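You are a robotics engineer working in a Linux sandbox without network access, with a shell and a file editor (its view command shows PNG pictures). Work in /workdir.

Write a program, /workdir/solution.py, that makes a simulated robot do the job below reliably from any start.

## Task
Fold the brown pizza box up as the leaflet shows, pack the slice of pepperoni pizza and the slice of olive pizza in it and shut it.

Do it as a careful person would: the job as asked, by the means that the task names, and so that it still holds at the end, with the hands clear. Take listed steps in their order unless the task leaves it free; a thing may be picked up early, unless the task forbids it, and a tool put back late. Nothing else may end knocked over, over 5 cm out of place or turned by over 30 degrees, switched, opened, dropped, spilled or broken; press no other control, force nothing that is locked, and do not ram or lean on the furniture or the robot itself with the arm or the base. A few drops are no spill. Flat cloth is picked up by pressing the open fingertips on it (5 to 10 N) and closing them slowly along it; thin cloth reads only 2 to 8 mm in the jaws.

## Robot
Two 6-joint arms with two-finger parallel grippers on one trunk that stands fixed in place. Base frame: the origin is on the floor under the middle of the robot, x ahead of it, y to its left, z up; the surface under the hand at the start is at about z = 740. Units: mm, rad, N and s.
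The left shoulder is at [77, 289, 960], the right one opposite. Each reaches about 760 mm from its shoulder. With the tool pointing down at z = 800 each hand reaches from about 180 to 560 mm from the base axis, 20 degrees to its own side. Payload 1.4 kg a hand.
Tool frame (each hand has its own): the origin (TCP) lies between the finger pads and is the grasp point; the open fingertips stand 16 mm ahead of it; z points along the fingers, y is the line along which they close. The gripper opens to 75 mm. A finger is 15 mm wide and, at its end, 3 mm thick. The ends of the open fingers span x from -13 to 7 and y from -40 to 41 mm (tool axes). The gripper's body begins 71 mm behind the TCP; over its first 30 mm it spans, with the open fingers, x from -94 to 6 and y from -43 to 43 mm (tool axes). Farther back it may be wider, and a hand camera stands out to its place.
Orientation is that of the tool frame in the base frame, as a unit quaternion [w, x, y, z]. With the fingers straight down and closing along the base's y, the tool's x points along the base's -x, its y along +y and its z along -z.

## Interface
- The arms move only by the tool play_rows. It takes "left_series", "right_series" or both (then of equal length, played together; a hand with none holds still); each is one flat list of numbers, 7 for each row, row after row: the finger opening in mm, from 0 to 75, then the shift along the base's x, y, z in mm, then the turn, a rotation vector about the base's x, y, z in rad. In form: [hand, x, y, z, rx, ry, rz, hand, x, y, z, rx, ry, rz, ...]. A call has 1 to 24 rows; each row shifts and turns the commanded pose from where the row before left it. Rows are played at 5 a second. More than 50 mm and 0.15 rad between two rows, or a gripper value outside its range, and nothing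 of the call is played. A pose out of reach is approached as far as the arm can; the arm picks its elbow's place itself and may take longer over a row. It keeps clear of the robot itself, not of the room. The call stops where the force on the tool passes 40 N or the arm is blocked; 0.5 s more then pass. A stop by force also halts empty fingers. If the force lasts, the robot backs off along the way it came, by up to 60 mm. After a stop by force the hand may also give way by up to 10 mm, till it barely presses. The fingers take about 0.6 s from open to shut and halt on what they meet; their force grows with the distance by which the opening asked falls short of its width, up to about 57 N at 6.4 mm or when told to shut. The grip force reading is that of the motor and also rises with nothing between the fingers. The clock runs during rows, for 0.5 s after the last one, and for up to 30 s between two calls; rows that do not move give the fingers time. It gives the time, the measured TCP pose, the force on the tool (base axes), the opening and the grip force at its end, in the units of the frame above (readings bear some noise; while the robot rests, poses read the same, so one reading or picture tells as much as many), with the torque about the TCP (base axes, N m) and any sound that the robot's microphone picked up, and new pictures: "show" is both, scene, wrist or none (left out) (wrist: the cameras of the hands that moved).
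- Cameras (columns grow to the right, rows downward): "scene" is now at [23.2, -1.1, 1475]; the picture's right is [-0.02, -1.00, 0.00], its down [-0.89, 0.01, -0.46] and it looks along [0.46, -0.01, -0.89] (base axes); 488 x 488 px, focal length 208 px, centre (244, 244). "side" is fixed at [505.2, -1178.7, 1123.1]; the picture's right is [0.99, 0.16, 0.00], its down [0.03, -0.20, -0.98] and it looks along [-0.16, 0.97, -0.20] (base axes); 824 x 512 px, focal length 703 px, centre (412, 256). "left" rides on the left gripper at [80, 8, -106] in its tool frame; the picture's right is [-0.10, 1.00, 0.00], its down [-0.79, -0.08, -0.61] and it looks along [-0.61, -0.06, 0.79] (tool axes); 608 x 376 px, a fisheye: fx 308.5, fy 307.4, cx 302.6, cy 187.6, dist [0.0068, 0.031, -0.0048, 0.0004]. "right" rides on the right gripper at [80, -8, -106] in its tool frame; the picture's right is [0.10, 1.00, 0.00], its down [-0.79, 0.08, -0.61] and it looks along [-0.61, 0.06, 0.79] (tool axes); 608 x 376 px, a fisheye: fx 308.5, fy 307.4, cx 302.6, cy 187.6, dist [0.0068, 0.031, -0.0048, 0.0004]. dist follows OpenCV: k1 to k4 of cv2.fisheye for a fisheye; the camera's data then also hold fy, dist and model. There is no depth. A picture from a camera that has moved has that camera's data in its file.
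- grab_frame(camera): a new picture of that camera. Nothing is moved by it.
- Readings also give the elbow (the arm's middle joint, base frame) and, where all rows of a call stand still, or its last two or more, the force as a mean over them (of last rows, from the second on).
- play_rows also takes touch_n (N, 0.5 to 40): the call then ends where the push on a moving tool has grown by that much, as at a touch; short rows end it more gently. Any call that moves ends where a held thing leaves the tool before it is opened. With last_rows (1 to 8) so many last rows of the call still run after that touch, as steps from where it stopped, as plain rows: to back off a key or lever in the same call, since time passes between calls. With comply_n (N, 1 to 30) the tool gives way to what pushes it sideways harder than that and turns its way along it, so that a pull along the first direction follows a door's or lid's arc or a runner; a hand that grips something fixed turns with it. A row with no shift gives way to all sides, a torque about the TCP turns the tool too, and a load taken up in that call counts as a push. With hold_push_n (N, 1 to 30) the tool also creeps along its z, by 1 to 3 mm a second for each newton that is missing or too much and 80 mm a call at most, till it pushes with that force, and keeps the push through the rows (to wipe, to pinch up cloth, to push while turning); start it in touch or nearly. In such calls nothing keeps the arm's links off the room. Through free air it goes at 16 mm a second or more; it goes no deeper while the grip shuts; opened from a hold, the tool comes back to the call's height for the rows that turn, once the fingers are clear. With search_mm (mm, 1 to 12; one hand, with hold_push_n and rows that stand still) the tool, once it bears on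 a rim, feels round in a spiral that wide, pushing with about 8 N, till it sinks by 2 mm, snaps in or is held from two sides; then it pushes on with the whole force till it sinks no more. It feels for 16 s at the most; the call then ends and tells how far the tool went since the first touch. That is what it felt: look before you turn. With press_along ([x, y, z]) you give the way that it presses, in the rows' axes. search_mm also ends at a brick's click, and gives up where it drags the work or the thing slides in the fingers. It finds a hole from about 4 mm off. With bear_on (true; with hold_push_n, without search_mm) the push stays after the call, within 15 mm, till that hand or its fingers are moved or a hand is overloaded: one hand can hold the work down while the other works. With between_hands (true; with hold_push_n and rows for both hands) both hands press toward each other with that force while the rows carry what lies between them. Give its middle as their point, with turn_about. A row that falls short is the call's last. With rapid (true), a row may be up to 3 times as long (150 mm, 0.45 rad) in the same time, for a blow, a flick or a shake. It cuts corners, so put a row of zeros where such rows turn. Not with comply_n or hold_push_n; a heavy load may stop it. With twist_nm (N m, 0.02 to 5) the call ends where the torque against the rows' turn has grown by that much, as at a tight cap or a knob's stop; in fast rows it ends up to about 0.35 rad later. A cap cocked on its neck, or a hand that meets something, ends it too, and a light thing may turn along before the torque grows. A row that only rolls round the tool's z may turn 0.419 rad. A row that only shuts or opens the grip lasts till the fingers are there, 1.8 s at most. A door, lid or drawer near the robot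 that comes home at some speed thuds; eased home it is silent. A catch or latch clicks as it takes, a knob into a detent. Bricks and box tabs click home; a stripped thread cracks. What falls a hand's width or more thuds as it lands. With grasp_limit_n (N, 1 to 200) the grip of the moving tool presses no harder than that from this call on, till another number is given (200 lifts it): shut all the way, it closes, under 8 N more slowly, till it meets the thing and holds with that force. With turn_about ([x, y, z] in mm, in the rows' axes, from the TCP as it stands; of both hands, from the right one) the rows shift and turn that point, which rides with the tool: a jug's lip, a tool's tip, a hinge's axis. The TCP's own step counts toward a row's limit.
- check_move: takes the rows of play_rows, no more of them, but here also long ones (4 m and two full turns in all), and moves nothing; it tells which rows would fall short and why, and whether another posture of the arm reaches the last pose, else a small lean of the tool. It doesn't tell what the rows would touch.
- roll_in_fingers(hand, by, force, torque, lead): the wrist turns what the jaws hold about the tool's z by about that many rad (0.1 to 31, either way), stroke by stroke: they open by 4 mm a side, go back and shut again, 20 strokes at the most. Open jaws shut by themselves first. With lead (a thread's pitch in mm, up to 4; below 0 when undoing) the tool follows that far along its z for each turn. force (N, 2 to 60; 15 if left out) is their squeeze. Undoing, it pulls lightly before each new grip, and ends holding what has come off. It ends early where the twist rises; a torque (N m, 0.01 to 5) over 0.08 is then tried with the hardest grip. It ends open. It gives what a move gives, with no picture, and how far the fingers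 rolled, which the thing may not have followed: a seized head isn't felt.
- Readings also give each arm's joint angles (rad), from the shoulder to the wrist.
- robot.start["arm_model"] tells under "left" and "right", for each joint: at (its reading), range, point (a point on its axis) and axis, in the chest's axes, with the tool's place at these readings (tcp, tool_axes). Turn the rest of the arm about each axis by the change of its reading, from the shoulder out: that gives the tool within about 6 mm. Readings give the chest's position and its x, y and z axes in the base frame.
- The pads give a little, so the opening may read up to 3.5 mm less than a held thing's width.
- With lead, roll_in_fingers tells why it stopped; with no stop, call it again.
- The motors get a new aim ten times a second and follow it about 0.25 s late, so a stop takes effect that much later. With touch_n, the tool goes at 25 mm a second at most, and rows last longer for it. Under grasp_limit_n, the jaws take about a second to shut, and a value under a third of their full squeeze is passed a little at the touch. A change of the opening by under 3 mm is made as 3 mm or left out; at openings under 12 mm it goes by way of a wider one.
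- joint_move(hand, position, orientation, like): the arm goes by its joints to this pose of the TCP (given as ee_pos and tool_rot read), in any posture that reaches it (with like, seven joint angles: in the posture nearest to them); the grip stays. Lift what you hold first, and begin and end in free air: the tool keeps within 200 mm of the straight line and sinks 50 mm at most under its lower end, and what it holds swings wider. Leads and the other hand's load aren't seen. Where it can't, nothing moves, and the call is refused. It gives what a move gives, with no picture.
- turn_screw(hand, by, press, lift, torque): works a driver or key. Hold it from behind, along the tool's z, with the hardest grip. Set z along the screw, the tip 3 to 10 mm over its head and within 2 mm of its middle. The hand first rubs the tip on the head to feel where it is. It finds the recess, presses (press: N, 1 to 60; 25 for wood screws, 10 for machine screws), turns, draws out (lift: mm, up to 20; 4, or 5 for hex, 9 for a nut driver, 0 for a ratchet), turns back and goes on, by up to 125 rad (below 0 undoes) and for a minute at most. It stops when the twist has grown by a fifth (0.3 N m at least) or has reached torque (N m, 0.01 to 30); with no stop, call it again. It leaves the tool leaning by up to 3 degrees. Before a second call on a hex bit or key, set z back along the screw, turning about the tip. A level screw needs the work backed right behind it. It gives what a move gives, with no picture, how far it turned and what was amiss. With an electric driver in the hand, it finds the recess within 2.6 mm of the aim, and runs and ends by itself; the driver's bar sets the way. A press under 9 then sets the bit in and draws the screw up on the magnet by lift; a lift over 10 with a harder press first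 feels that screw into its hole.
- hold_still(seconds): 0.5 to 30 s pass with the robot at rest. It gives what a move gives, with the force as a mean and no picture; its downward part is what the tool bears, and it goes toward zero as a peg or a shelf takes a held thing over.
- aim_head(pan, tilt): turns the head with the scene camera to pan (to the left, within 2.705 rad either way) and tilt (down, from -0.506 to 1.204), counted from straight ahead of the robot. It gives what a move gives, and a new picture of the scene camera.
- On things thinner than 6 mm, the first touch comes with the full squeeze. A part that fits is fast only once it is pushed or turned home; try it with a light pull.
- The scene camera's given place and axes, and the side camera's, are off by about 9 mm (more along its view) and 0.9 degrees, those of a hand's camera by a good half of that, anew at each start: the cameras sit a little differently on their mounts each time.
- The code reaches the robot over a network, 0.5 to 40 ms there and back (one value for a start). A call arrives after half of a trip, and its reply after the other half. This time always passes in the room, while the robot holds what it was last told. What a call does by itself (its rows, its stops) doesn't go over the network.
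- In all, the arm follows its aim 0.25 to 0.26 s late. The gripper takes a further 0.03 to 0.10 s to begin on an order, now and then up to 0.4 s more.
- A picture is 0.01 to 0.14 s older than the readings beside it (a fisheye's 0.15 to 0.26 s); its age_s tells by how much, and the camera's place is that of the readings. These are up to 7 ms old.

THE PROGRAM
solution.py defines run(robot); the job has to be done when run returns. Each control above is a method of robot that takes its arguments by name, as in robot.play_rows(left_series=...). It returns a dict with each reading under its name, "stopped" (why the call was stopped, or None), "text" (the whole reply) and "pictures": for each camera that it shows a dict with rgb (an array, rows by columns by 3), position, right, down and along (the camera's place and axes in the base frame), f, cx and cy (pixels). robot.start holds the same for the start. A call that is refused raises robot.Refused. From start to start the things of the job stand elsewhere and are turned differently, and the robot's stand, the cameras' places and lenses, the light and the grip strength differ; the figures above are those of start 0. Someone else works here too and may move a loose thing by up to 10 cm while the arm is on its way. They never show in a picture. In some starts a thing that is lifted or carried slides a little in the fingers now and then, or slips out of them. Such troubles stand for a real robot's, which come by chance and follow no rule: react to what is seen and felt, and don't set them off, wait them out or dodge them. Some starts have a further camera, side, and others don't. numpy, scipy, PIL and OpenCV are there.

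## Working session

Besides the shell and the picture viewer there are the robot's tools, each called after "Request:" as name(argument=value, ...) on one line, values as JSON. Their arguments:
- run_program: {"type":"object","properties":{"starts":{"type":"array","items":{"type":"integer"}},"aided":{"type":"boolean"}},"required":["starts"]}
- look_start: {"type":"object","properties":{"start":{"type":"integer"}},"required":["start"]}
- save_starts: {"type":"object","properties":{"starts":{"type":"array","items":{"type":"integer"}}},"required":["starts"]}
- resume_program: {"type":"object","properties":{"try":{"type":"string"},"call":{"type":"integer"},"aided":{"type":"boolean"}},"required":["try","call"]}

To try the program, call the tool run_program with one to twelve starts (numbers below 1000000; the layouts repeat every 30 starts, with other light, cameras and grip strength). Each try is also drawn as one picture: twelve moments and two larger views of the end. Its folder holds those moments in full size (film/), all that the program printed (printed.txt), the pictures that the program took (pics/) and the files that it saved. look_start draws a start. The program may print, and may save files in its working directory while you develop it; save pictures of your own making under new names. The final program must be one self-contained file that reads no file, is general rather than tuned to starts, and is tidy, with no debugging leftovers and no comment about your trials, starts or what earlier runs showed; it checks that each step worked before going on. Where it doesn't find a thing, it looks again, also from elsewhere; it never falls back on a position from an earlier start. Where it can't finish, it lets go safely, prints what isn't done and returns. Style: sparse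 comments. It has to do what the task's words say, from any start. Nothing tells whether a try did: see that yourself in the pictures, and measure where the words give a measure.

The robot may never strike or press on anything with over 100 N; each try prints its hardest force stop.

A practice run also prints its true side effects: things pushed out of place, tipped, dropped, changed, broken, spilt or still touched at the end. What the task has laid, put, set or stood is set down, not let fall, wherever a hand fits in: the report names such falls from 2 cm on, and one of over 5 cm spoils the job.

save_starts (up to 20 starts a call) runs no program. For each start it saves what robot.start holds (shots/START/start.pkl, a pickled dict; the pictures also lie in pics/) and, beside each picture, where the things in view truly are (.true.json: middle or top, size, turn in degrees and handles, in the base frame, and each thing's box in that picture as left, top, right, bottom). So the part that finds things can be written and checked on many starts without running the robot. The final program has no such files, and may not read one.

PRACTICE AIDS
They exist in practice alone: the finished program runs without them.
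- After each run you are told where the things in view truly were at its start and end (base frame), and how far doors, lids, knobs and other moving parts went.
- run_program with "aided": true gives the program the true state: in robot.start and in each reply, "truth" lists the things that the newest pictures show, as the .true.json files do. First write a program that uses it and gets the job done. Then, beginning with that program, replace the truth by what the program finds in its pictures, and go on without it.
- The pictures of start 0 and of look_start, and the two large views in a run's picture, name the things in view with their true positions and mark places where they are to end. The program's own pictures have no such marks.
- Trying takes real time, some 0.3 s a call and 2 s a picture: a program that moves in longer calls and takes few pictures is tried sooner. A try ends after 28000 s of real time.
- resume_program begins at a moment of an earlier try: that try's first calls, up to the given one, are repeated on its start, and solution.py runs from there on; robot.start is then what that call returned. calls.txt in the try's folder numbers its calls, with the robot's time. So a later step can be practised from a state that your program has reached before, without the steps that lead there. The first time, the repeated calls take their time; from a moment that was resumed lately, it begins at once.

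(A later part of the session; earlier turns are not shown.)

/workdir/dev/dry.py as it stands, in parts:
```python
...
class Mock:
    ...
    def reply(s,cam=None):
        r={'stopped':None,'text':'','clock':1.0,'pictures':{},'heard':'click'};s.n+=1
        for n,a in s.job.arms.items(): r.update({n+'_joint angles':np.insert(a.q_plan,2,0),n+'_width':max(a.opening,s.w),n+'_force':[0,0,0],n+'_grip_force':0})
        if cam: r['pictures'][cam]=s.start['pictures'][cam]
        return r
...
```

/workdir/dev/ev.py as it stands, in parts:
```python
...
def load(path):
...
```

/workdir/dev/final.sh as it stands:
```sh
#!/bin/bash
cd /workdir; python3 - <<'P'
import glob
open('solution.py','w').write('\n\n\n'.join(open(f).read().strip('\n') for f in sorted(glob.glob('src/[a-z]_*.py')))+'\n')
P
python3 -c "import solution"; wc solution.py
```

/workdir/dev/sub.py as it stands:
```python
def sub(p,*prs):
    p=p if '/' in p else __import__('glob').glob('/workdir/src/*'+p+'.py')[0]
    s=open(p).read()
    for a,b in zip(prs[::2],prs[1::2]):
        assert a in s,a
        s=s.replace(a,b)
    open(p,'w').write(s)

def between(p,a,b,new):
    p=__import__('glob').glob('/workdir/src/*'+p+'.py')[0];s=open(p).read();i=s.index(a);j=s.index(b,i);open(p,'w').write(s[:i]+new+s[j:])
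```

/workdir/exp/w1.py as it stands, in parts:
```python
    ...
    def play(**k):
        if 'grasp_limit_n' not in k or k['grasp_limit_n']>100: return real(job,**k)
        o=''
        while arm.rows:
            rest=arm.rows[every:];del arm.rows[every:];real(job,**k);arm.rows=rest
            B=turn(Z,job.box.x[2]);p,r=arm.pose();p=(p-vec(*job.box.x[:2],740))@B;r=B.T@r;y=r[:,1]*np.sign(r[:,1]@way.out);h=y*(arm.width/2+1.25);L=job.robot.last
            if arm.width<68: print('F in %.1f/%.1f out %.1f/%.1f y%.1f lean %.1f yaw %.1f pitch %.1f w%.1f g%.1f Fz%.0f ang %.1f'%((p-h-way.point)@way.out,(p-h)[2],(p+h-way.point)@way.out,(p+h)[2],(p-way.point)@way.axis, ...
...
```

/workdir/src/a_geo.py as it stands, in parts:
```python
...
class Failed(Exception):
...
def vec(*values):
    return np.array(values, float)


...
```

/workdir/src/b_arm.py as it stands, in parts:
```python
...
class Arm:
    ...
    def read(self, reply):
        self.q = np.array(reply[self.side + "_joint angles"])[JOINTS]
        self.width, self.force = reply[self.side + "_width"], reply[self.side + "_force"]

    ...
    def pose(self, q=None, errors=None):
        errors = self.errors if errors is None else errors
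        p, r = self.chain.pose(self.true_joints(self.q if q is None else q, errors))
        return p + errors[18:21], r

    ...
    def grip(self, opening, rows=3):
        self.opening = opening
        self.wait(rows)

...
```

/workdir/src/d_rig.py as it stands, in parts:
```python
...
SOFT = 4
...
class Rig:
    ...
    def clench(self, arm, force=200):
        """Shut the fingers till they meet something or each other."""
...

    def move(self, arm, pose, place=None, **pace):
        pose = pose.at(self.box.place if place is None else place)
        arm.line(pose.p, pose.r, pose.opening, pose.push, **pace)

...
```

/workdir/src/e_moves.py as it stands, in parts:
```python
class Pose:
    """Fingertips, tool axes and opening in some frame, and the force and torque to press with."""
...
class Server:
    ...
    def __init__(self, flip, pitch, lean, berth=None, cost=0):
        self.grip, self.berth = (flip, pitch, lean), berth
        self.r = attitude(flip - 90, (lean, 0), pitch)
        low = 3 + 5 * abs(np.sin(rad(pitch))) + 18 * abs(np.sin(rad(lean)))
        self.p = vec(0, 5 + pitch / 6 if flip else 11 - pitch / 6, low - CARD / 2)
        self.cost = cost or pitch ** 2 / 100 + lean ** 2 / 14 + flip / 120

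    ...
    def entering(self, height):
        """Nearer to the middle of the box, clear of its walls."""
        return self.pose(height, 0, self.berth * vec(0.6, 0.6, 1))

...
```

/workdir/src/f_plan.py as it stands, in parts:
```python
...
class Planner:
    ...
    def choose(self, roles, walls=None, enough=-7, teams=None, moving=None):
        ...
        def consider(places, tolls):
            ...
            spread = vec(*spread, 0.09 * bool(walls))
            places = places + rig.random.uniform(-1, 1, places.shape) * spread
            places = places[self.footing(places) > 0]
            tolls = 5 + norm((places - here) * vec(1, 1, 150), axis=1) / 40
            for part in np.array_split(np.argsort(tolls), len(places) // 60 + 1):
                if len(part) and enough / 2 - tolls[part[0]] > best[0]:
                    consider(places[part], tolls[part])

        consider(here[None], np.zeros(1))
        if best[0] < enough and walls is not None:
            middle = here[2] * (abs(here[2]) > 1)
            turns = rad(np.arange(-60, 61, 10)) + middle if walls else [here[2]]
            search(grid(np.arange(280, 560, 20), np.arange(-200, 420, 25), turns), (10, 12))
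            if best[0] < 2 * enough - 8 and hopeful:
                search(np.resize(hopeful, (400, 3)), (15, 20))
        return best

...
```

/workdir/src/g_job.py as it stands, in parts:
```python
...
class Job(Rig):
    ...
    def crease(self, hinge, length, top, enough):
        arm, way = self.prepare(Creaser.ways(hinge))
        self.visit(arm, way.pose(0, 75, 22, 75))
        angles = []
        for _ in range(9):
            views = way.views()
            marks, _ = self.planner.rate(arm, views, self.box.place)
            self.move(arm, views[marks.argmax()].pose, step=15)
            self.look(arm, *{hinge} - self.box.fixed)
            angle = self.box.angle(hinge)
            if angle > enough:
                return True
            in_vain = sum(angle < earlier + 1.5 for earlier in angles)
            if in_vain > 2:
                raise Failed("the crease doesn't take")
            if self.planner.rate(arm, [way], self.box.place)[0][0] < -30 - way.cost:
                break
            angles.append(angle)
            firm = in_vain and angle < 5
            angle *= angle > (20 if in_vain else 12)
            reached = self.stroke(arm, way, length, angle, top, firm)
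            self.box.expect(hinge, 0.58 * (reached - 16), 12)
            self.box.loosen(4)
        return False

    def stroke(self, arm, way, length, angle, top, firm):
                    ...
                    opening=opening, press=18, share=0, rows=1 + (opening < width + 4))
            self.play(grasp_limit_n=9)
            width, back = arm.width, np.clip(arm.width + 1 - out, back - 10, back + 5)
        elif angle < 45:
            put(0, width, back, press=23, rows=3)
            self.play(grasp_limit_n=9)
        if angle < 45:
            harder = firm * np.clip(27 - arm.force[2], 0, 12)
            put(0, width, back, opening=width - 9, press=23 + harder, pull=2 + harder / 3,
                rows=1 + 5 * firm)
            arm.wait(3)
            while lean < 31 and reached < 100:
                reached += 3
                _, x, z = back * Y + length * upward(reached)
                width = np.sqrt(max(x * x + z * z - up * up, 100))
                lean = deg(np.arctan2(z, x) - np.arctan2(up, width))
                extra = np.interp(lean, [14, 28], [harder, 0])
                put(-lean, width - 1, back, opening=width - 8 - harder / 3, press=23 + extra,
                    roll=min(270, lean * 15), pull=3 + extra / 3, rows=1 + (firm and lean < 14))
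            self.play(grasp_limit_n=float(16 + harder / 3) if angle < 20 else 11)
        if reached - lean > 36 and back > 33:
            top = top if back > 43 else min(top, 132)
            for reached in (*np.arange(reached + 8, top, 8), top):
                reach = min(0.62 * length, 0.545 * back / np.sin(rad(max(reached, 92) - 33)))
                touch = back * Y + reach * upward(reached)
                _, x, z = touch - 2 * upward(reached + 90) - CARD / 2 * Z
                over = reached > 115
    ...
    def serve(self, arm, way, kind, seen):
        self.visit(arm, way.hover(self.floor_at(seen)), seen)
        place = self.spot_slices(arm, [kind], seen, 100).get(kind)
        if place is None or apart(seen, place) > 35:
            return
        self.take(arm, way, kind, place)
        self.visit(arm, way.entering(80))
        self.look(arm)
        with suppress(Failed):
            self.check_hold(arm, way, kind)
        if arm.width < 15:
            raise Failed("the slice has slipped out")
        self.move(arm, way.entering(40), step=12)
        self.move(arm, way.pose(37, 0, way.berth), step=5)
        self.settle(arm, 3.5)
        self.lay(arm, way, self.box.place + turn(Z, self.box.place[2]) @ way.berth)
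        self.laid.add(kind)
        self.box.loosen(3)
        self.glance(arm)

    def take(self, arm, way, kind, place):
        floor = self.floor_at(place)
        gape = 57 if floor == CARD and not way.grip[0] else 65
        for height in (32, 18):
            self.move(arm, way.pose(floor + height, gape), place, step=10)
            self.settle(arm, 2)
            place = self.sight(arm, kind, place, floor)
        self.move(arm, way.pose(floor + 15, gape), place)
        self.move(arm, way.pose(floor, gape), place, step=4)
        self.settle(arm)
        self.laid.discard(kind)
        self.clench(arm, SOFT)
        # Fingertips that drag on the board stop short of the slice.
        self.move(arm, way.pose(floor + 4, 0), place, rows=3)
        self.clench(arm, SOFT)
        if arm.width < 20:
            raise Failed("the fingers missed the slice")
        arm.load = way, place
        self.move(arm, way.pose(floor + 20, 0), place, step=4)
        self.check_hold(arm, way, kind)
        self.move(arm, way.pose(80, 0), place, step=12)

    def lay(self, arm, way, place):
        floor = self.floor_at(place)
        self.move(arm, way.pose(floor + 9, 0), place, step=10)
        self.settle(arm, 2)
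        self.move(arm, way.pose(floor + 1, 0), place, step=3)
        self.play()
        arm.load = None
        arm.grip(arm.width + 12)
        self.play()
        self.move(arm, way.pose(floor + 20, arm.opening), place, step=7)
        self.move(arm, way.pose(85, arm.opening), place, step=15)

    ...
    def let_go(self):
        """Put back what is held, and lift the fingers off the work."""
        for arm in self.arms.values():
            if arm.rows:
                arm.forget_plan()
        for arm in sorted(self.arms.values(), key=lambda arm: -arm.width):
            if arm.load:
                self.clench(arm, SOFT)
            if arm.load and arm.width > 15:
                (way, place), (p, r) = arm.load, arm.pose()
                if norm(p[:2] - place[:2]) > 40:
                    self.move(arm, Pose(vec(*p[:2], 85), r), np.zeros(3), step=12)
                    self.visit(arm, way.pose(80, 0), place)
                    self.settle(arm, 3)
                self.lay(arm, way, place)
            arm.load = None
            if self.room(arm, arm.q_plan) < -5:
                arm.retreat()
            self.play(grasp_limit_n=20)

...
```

View /workdir/dev/m.png

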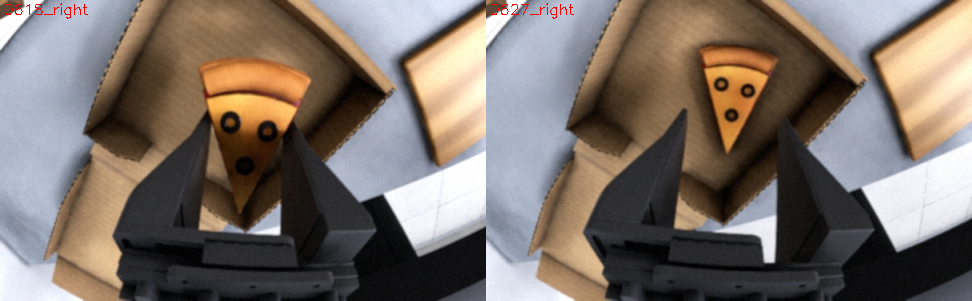

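```bash
cd /workdir && python3 - <<'E'
import sys; sys.path.insert(0,'dev')
from sub import *
sub('arm','''        self.width, self.force = reply[self.side + "_width"], reply[self.side + "_force"]''',
'''        self.width, self.squeeze, self.force = (
            reply[f"{self.side}_{name}"] for name in ("width", "grip_force", "force"))''')
sub('rig','''    def move(self, arm, pose, place=None, **pace):''','''    def nip(self, arm, enough):
        """Close on something soft in steps too small to overshoot; gives the opening to keep."""
        for _ in range(24):
            if arm.squeeze > enough or arm.width < 15:
                break
            arm.grip(arm.width - 3.2)
            self.play(grasp_limit_n=SOFT)
        return arm.width - 3

    def move(self, arm, pose, place=None, **pace):''')
sub('moves','''        self.grip, self.berth = (flip, pitch, lean), berth
''','''        self.grip, self.berth, self.hold = (flip, pitch, lean), berth, 0
''','''pitch ** 2 / 100 + lean ** 2 / 14 + flip / 120''','''pitch ** 2 / 100 + max(0, 8 - pitch) / 6 + lean ** 2 / 14 + flip / 120''',
'self.pose(height, 0, self.berth','self.pose(height, self.hold, self.berth')
sub('job','way.pose(37, 0, way.berth)','way.pose(37, way.hold, way.berth)',
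'''        self.clench(arm, SOFT)
        # Fingertips that drag on the board stop short of the slice.
        self.move(arm, way.pose(floor + 4, 0), place, rows=3)
        self.clench(arm, SOFT)
''','''        self.nip(arm, 2.7)
        # Fingertips that drag on the board stop short of the slice.
        self.move(arm, way.pose(floor + 4, arm.opening), place, rows=3)
        self.play()
        way.hold = self.nip(arm, 2.7)
''','way.pose(floor + 20, 0)','way.pose(floor + 20, way.hold)','way.pose(80, 0)','way.pose(80, way.hold)',
'way.pose(floor + 9, 0)','way.pose(floor + 9, way.hold)','way.pose(floor + 1, 0)','way.pose(floor + 1, way.hold)',
'''        if arm.width < 15:
            raise Failed("the slice has slipped out")''','''        way.hold = self.nip(arm, 1.5)
        if arm.width < 15:
            raise Failed("the slice has slipped out")''',
'''                self.clench(arm, SOFT)
            if arm.load and''','''                arm.load[0].hold = self.nip(arm, 1.5)
            if arm.load and''','Pose(vec(*p[:2], 85), r)','Pose(vec(*p[:2], 85), r, way.hold)',
'pull=2 + harder / 3','pull=2 + harder / 4','pull=3 + extra / 3','pull=3 + extra / 4',
'firm = in_vain and angle < 5','firm = in_vain == 1 and angle < 5')
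sub('plan','''        consider(here[None], np.zeros(1))
''','''        consider(here[None], np.zeros(1))
        overhang = max(0, 80 + (here - rig.edge[0]) @ rig.edge[1])
        best = best[0] - overhang, *best[1:]
''')
E
grep -n "def find_table_edge" -A22 src/c_find.py; grep -h "edge" runs/092*/log.txt runs/104*/log.txt | sed 's/board.*edge/edge/' | cut -c1-80
```

```text
110:def find_table_edge(view, place):
111-    """A point on the table's near edge, or where the trunk hides the table, and its normal."""
112-    light, middle = np.log(view.smooth[..., 2] + 20), vec(*place[:2], TABLE)
113-    plain = cv2.erode(view.free * (view.brown < 0.9), np.ones((5, 5), "u1"))
114-    reach, found = np.arange(50, max(place[0] - 170, 60), 1.5), []
115-    for angle in rad(np.arange(-4, 4.1, 0.25)):
116-        normal = turn(Z, angle) @ -X
117-        lines = (middle + reach[:, None, None] * normal
118-                 + np.linspace(place[1] - 500, place[1] + 330, 150)[:, None] * cross(Z, normal))
119-        pixels, seen = view.pixel(lines), view.pick(plain, lines) > 0
120-        across = 1.5 * unit(view.pixel(lines + normal) - pixels)
121-        before, step, after = np.abs(np.diff(
122-            [cv2.blur(sample(light, pixels + by * across), (5, 1)) for by in (-3, -1, 1, 3)],
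123-            axis=0))
124-        share = (seen & (step > before + after / 2 + 0.03)).sum(1) / (seen.sum(1) + 15)
125-        found += [(far - 80 * mark, far, angle) for far, mark in zip(reach, share) if mark > 0.5]
126-        if angle == 0:
127-            found.append(
128-                (np.inf, reach[view.pick(view.free, lines).sum(1) > 15].max(initial=50), 0))
129-    _, far, angle = min(found)
130-    normal = turn(Z, angle) @ -X
131-    return middle + far * normal, normal
132-
  box [420.9 285.8  25.3] edge 185.0 [-1. -0.  0.]
  box [498.2 242.2 -15.4] edge 246.0 [-1.  0.  0.]
  box [340.  121.6   2.4] edge 201.0 [-1.  0.  0.]
  box [295.3 158.5  -4.7] edge 193.0 [-1.  0.  0.]
  box [335.5 200.4   6.8] edge 185.0 [-1.  0.  0.]
  box [401.1 119.2  -8.3] edge 191.0 [-1. -0.  0.]
  box [375.5 135.7  -3.3] edge 180.0 [-1.  0.  0.]
  box [377.4 109.6  12.4] edge 245.0 [-1.  0.  0.]
  box [385.5 236.9  25.8] edge 233.0 [-1.  0.  0.]
  box [409.6 133.   35.3] edge 186.0 [-1. -0.  0.]
  box [304.6  76.3  11.1] edge 195.0 [-1.  0.  0.]
  box [363.3 209.2 -26.2] edge 171.0 [-1. -0.  0.]
  box [281.5 183.4 -30.8] edge 182.0 [-1.  0.  0.]
  box [399.6 178.7  22.2] edge 233.0 [-1. -0.  0.]
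  box [343.1 245.8  -4.8] edge 188.0 [-1. -0.  0.]
  box [367.2 259.3   8. ] edge 190.0 [-1. -0.  0.]
  box [443.  262.1  44.2] edge 237.0 [-1. -0.  0.]
  box [312.  196.6  -4.2] edge 171.0 [-1.  0.  0.]
  box [478.3 275.5   3.6] edge 284.0 [-1. -0.  0.]
  box [492.6 323.1 -14.4] edge 294.0 [-1. -0.  0.]
  box [422.2 286.8  25.1] edge 188.0 [-1. -0.  0.]
  box [498.5 245.1 -14.8] edge 246.0 [-1.  0.  0.]
  box [339.7 122.6   2.6] edge 198.0 [-1. -0.  0.]
  box [296.2 156.7  -4.8] edge 182.0 [-1.  0.  0.]
```

```bash
cd /workdir && export OMP_NUM_THREADS=1 && dev/final.sh && python3 dev/lint.py; wc -l solution.py src/*.py; awk 'length>100{print FILENAME": "FNR}' src/*.py; ls; ls runs 2>/dev/null | tail -5
```

```text
  2761  14918 125561 solution.py
attrs never read []
{100: 0, 105: 0, 110: 0, 115: 0, 120: 0}
  2761 solution.py
   287 src/a_geo.py
   156 src/b_arm.py
   196 src/c_find.py
   406 src/c_track.py
   221 src/d_rig.py
   434 src/e_moves.py
   152 src/f_plan.py
   883 src/g_job.py
    10 src/z_run.py
  5506 total
dev
exp
old
pics
runs
shots
solution.py
src
start0
109_start226
109_start228
109_start233
110_start223
110_start232
```

```bash
cd /workdir && cat src/d_rig.py && cat src/b_arm.py
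```

```text
def attitude(heading, lean=(0, 0), pitch=0):
    """The tool pointing down; the wrist goes over by lean, and back from its heading by pitch."""
    over = rot_exp(rad(vec(-lean[1], lean[0], 0)))
    return over @ turn(Z, rad(heading)) @ DOWN @ turn(Y, -rad(pitch))


def block(p, r, low, high):
    low, high = vec(*low), vec(*high)
    return p + r @ (low + high) / 2, r, (high - low) / 2


def gap(balls, radii, blocks):
    """The least distance between each stack of balls and some blocks."""
    least = np.full(balls.shape[:-2], 1e3)
    for centre, r, half in blocks:
        d = np.abs((balls - centre) @ r) - half
        far = norm(np.maximum(d, 0), axis=-1) + np.minimum(d.max(-1), 0) - radii
        least = np.minimum(least, far.min(-1))
    return least


def gap_between(a, b):
    square = dot(a, a)[..., None] + dot(b, b)[..., None, :] - 2 * a @ b.swapaxes(-1, -2)
    return (np.sqrt(np.abs(square)) - Chain.RADII[:, None] - Chain.RADII).min((-1, -2))


def card_blocks(frames):
    return [block(p, r, PANELS[name][3].min(0) - 1.4 * Z, PANELS[name][3].max(0) + 1.4 * Z)
            for name, (p, r) in frames.items()]


TRUNK = [block(np.zeros(3), np.eye(3), (-165, -435, 793), (165, 435, 860)),
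         block(np.zeros(3), np.eye(3), (-100, -350, 860), (105, 350, 1500))]
TOP = block(np.zeros(3), np.eye(3), (0, -1e3, 0), (1e3, 1e3, TABLE))
SOFT = 4
PARKED = vec(-0.7, 0.05, 1.75, 1.34, 1.57, -0.7)
FINGER = np.vstack([grid((8, -8), (-2, 5), [2]), grid((8, -52), (-2, 24), [-48]),
                    grid((8, -94), (-2, 36), [-68])])


class Rig:
    """Both arms and the cameras."""

    def __init__(self, robot):
        self.robot = robot
        self.left, self.right = Arm(robot.start, "left"), Arm(robot.start, "right")
        self.arms = {"left": self.left, "right": self.right}
        self.box = Tracker(self.arms)
        self.things, self.edge, self.clicks = [], (np.zeros(3), -X), 0
        self.random = np.random.default_rng(1)

    def other(self, arm):
        return self.right if arm is self.left else self.left

    def room(self, arm, q):
        """How much more than the usual distance the arm keeps from everything."""
        other, true = self.other(arm), arm.balls(q)
        told = arm.chain.balls(q, arm.opening)
        return np.min([
            gap(told[..., :-6, :], Chain.RADII[:-6], TRUNK) - 22,
            gap_between(told, other.chain.balls(other.last_aim(), other.opening)) - 35,
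            gap_between(true, other.balls(other.q_plan)) - 25,
            gap(true, Chain.RADII, [TOP, *self.things, *card_blocks(self.box.frames())]) - 30],
            axis=0)

    def route(self, arm, goal):
        """Plan a clear way to some joint angles."""
        start, share = arm.q_plan, np.linspace(0, 1, 16)[:, None]
        ends = np.minimum(self.room(arm, np.array([start, goal])) - 3, 0)
        allowed = np.r_[ends[0] * (1 - share[:, 0]), ends[1] * share[:, 0]]
        for spread in (0.1, 0.25, 0.5, 0.8):
            stray = self.random.normal(0, spread, (120, 6)) * self.random.random((120, 1)) ** 0.5
            stray[0] = 0
            via = np.clip((start + goal) / 2 + stray, arm.chain.low + 0.25, arm.chain.high - 0.25)
            ways = np.concatenate([start + (via - start)[:, None] * share,
                                   via[:, None] + (goal - via)[:, None] * share], 1)
            clear = (self.room(arm, ways) >= allowed).all(1)
            if clear.any():
                best = via[np.where(clear, norm(stray, axis=1), np.inf).argmin()]
                for a, b in ((start, best), (best, goal)):
                    count = int(np.abs(b - a).max() / 0.1) + 1
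                    for t in np.arange(1, count + 1) / count:
                        arm.add(a + (b - a) * t)
                return
        raise Failed(f"there is no clear way for the {arm.side} arm")

    def play(self, **options):
        while any(arm.rows for arm in self.arms.values()):
            moving = {arm: list(arm.rows) for arm in self.arms.values() if arm.rows}
            count = min(24, max(len(rows) for rows in moving.values()))
            series = {arm.side + "_series": arm.series(count) for arm in moving}
            try:
                reply = self.read(self.robot.play_rows(**series, **options))
            except self.robot.Refused as refusal:
                reply = {"stopped": str(refusal)}
            short = "".join(f"{key} {reply[key]}" for key in reply if "out of reach" in key)
            why = reply["stopped"] or short
            if why:
                row = self.row_to_resume(why)
                for arm in self.arms.values():
                    rest = moving.get(arm, [])[row - 1:] or [(arm.q_told, arm.opening)]
                    self.take_up(arm)
                    arm.resume(rest)
                if not row:
                    for arm in self.arms.values():
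                        arm.forget_plan()
                    raise Failed(why)

    def row_to_resume(self, why):
        """The row from which a call can go on, or 0; a hand too near the robot steps aside."""
        loose = re.search(r"row (\d+).*held thing left", why)
        if loose and not (self.left.load or self.right.load):
            return int(loose[1])
        near = re.search(
            r"(left|right) hand out of reach.*?row (\d+): the arm would meet the (\w+)", why)
        if near and norm(self.arms[near[1]].aside) < 15:
            arm = self.arms[near[1]]
            arm.aside = arm.aside + 6 * (arm.sign * Y if near[3] == "other" else X)
            return int(near[2])
        return 0

    def take_up(self, arm):
        """After a stop, tell the arm the pose that it has, so that its aim is known again."""
        arm.q_told = np.clip(arm.q, arm.chain.low + 0.03, arm.chain.high - 0.03)
        p, r = arm.told = arm.chain.pose(arm.q_told)
        with suppress(self.robot.Refused):
            self.read(self.robot.joint_move(
                hand=arm.side, position=(p - TIP * r[:, 2]).tolist(),
                like=np.insert(arm.q, 2, 0).tolist(),
                orientation=np.roll(Rotation.from_matrix(r).as_quat(), 1).tolist()))

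    def read(self, reply):
        for arm in self.arms.values():
            arm.read(reply)
        self.clicks += str(reply.get("heard")).count("click")
        return reply

    def settle(self, arm, within=1.5):
        self.play()
        for _ in range(3):
            if norm(arm.lag()) < within:
                break
            arm.trim()
            arm.wait(1)
            self.play()

    def insist(self, *arms):
        """Push a little harder where the card holds the fingers back."""
        self.play()
        for _ in range(2):
            if max(norm(arm.lag()) for arm in arms) < 3:
                break
            for arm in arms:
                force = np.clip(arm.push[:3] + arm.lag() * vec(0.17, 0.17, 0.35), -7, 7)
                arm.line(push=np.r_[force, arm.push[3:]])
                arm.wait(1)
            self.play()

    def clench(self, arm, force=200):
        """Shut the fingers till they meet something or each other."""
        for _ in range(8):
            before = arm.width
            arm.grip(0, 4)
            self.play(grasp_limit_n=force)
            if arm.width < 3.5 or abs(arm.width - before) < 1:
                break

    def nip(self, arm, enough):
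        """Close on something soft in steps too small to overshoot; gives the opening to keep."""
        for _ in range(24):
            if arm.squeeze > enough or arm.width < 15:
                break
            arm.grip(arm.width - 3.2)
            self.play(grasp_limit_n=SOFT)
        return arm.width - 3

    def move(self, arm, pose, place=None, **pace):
        pose = pose.at(self.box.place if place is None else place)
        arm.line(pose.p, pose.r, pose.opening, pose.push, **pace)

    def travel(self, arm, goal, **options):
        self.route(arm, goal)
        self.play(**options)
        if arm.aside.any():
            arm.aside = np.zeros(3)
            arm.wait(1)
            self.play()

    def visit(self, arm, pose, place=None):
        pose = pose.at(self.box.place if place is None else place)
        goal, room = arm.solve(pose.p, pose.r)
        if room < -0.25:
            raise Failed(f"a pose is out of the {arm.side} arm's reach")
        arm.push, arm.opening = np.zeros(6), pose.opening
        self.play()
        self.travel(arm, goal, grasp_limit_n=SOFT if arm.load else 200)

    def park(self, arm):
        if np.abs(arm.q_plan - PARKED).max() > 0.02:
            arm.push = np.zeros(6)
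            self.travel(arm, PARKED)

    def picture(self, camera):
        """A new picture, in which the robot's own parts are marked."""
        view = self.box.aim(View(self.robot.grab_frame(camera=camera)["pictures"][camera], camera))
        around = unit(grid(*[(-1, 0, 1)] * 3))
        if camera == "scene":
            centre, _, half = TRUNK[0]
            view.paint(view.free, centre + np.sign(around) * (half + vec(8, 8, -20)) - 20 * Z, 0)
        for arm in self.arms.values():
            p, r = arm.pose()
            for side in (1, -1):
                view.paint(view.free, p + (FINGER + arm.width / 2 * Y) * vec(1, side, 1) @ r.T, 0)
            view.paint(view.free, p + grid((8, -45, -96), (-68, 0, 68), (-68, -90)) @ r.T, 0)
            if arm.side != camera:
                balls = arm.balls(arm.q)[:, None] + around * (Chain.RADII[:, None, None] + 4)
                upper = arm.chain.frames(arm.q)[2][1:3, None] + 48 * around
                hand = balls[8:13], balls[12:15], balls[[12, 15, 16, 17]]
                for part in (*hand, balls[17:23], upper):
                    view.paint(view.free, part.reshape(-1, 3), 0)
        return view
LINK_MASS = vec(1.47, 0.98, 0.47, 0.40, 0.75)
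STIFFNESS = vec(80, 80, 80, 10, 10, 10) * 1e3
JOINT_MARGIN = vec(0.1, 0.1, 0.1, 0.08, 0.1, 0.06)
HOME = vec(0.4, 0.7, 1.5, 0.9, 1.57, 0.0)


class Arm:
    """One arm: its error model, its planned rows, and the pose that it was last told."""

    # Joint offsets, joint gains, backlash, shift of the base, shift and turn of the camera.
    MEAN = np.r_[np.zeros(12), vec(-3, -1, 0, -1, 0, -1.5) / 1e3, np.zeros(9)]
    SPREAD = np.r_[vec(20, 25, 25, 45, 45, 50) / 1e3, np.full(6, 0.01), np.full(6, 0.0012),
                   2, 2, 4, np.full(3, 6.0), np.full(3, 0.009)]

    def __init__(self, start, side):
        self.side, self.sign = side, 1 if side == "left" else -1
        self.chain = Chain(start, side)
        self.errors = self.MEAN.copy()
        self.read(start)
        self.told = self.chain.pose(self.q)
        self.q_told, self.q_plan = self.q.copy(), self.q.copy()
        self.drift, self.trail, self.rows = np.zeros(6), np.zeros((2, 6)), []
        self.opening, self.push, self.aside, self.load = 75.0, np.zeros(6), np.zeros(3), None
        view = View(start["pictures"][side], side)
        w, x, y, z = start[side + "_tool_rot"]
        r = Rotation.from_quat([x, y, z, w]).as_matrix()
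        self.mount = r.T @ (view.p - start[side + "_ee_pos"]) - TIP * Z, r.T @ view.r

    def read(self, reply):
        self.q = np.array(reply[self.side + "_joint angles"])[JOINTS]
        self.width, self.squeeze, self.force = (
            reply[f"{self.side}_{name}"] for name in ("width", "grip_force", "force"))

    def true_joints(self, q, errors):
        return q + errors[:6] + errors[6:12] * (q - HOME) + errors[12:18] * self.drift

    def pose(self, q=None, errors=None):
        errors = self.errors if errors is None else errors
        p, r = self.chain.pose(self.true_joints(self.q if q is None else q, errors))
        return p + errors[18:21], r

    def lag(self):
        return self.pose(self.q_plan)[0] - self.pose()[0]

    def balls(self, q, opening=None):
        opening = self.opening if opening is None else opening
        return self.chain.balls(self.true_joints(q, self.errors), opening) + self.errors[18:21]

    def camera(self, q=None, errors=None):
        errors = self.errors if errors is None else errors
        p, r = self.pose(q, errors)
        return p + r @ (self.mount[0] + errors[21:24]), r @ rot_exp(errors[24:]) @ self.mount[1]

    def solve(self, p, r):
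        """Joint readings for stacked true poses, and the room (rad) to the nearest limit."""
        e, chain = self.errors, self.chain
        q, spare = chain.solve(p - e[18:21], r)
        q = (q - self.true_joints(np.zeros(6), e)) / (1 + e[6:12])
        room = np.minimum(q - chain.low, chain.high - q) - JOINT_MARGIN
        return q, np.minimum(room.min(-1), (spare - 6) / 100)

    def dead_band(self, q):
        """How far each joint trails its aim through friction."""
        p, r, points, axes = self.chain.frames(q)
        centres = np.vstack([(points[1:4] + points[2:5]) / 2, points[5], p + r @ vec(-35, 0, -100)])
        load = abs(LINK_MASS @ cross(centres - points[1], 9.81e-3 * Z) @ axes[1])
        return vec(5, 3 + 2.1 * load, 15, 13, 10, 9) / 1e3

    def lead(self, q):
        band = self.dead_band(q) + np.where(self.drift > 0, *self.trail)
        return self.drift * band + self.chain.torques(q, self.push) / STIFFNESS

    def last_aim(self):
        return self.rows[-1][0] if self.rows else self.q_told

    def add_aim(self, aim):
        aim = np.clip(aim, self.chain.low + 0.03, self.chain.high - 0.03)
        last = self.last_aim()
        (p0, r0), (p1, r1) = self.chain.pose(last), self.chain.pose(aim)
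        count = int(max(norm(p1 - p0) / 45, norm(rot_log(r1 @ r0.T)) / 0.135)) + 1
        self.rows += [(last + (aim - last) * (i + 1) / count, self.opening) for i in range(count)]

    def add(self, q):
        self.drift = np.clip(self.drift + (q - self.q_plan) / 0.002, -1, 1)
        self.q_plan = q
        self.add_aim(q + self.lead(q))

    def line(self, p=None, r=None, opening=None, push=None, step=30.0, rows=1):
        """Plan a straight move of the fingertips; push is the force to press with at its end."""
        p0, r0 = self.pose(self.q_plan)
        p, r = p0 if p is None else p, r0 if r is None else r
        spin = rot_log(r @ r0.T)
        pushes = self.push, self.push if push is None else np.r_[push, 0, 0, 0][:6]
        openings = self.opening, self.opening if opening is None else opening
        harder = norm(pushes[1][:3]) - norm(pushes[0][:3])
        count = int(np.ceil(max(rows, norm(p - p0) / step, norm(spin) / 0.11, harder / 3)))
        for t in np.arange(1, count + 1) / count:
            self.push = pushes[0] + (pushes[1] - pushes[0]) * t
            self.opening = openings[0] + (openings[1] - openings[0]) * t
            q, room = self.solve(p0 + (p - p0) * t, rot_exp(spin * t) @ r0)
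            if room < -0.25:
                raise Failed(f"a pose is out of the {self.side} arm's reach")
            self.add(q)

    def shift(self, by, **options):
        self.line(self.pose(self.q_plan)[0] + by, **options)

    def withdraw(self, distance, opening=None):
        """Stop pressing, open, and draw the fingers back along themselves."""
        self.line(push=np.zeros(3), rows=2)
        if opening is not None:
            self.grip(opening)
        self.shift(-distance * self.pose(self.q_plan)[1][:, 2], step=15)

    def retreat(self):
        """Let go and draw back as far as the arm can, along the fingers and then upward."""
        with suppress(Failed):
            self.withdraw(30, min(75, self.width + 25) if self.width > 1.5 else None)
        with suppress(Failed):
            self.shift(45 * Z, step=15)

    def grip(self, opening, rows=3):
        self.opening = opening
        self.wait(rows)

    def wait(self, rows):
        self.rows += [(self.last_aim(), self.opening)] * rows

    def trim(self):
        """Learn from what the joints still lack, and plan a row that takes it up."""
        error, band = self.q_plan - self.q, self.dead_band(self.q)
        self.trail += np.array([self.drift > 0.9, self.drift < -0.9]) * error * self.drift
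        self.trail = np.clip(self.trail, -0.4 * band, 0.6 * band)
        self.drift = np.where(np.abs(error) > 0.003, np.sign(error), self.drift)
        self.add_aim(self.q_plan + self.lead(self.q_plan))

    def series(self, count):
        self.wait(max(0, count - len(self.rows)))
        values = []
        for self.q_told, opening in self.rows[:count]:
            p, r = self.chain.pose(self.q_told)
            p = p + self.aside
            shift = p - TIP * r[:, 2] - self.told[0] + TIP * self.told[1][:, 2]
            values += [np.clip(opening, 0, 75), *shift, *rot_log(r @ self.told[1].T)]
            self.told = p, r
        del self.rows[:count]
        return [float(v) for v in values]

    def resume(self, rows):
        """Go on with these rows from where a stop has left the arm."""
        aim, opening = rows[0]
        self.rows = [(q, opening) for q in np.linspace(self.q_told, aim, 9)[1:]] + rows[1:]

    def forget_plan(self):
        self.rows, self.push, self.drift, self.aside = [], np.zeros(6), np.zeros(6), np.zeros(3)
        self.q_plan = self.q.copy()
```

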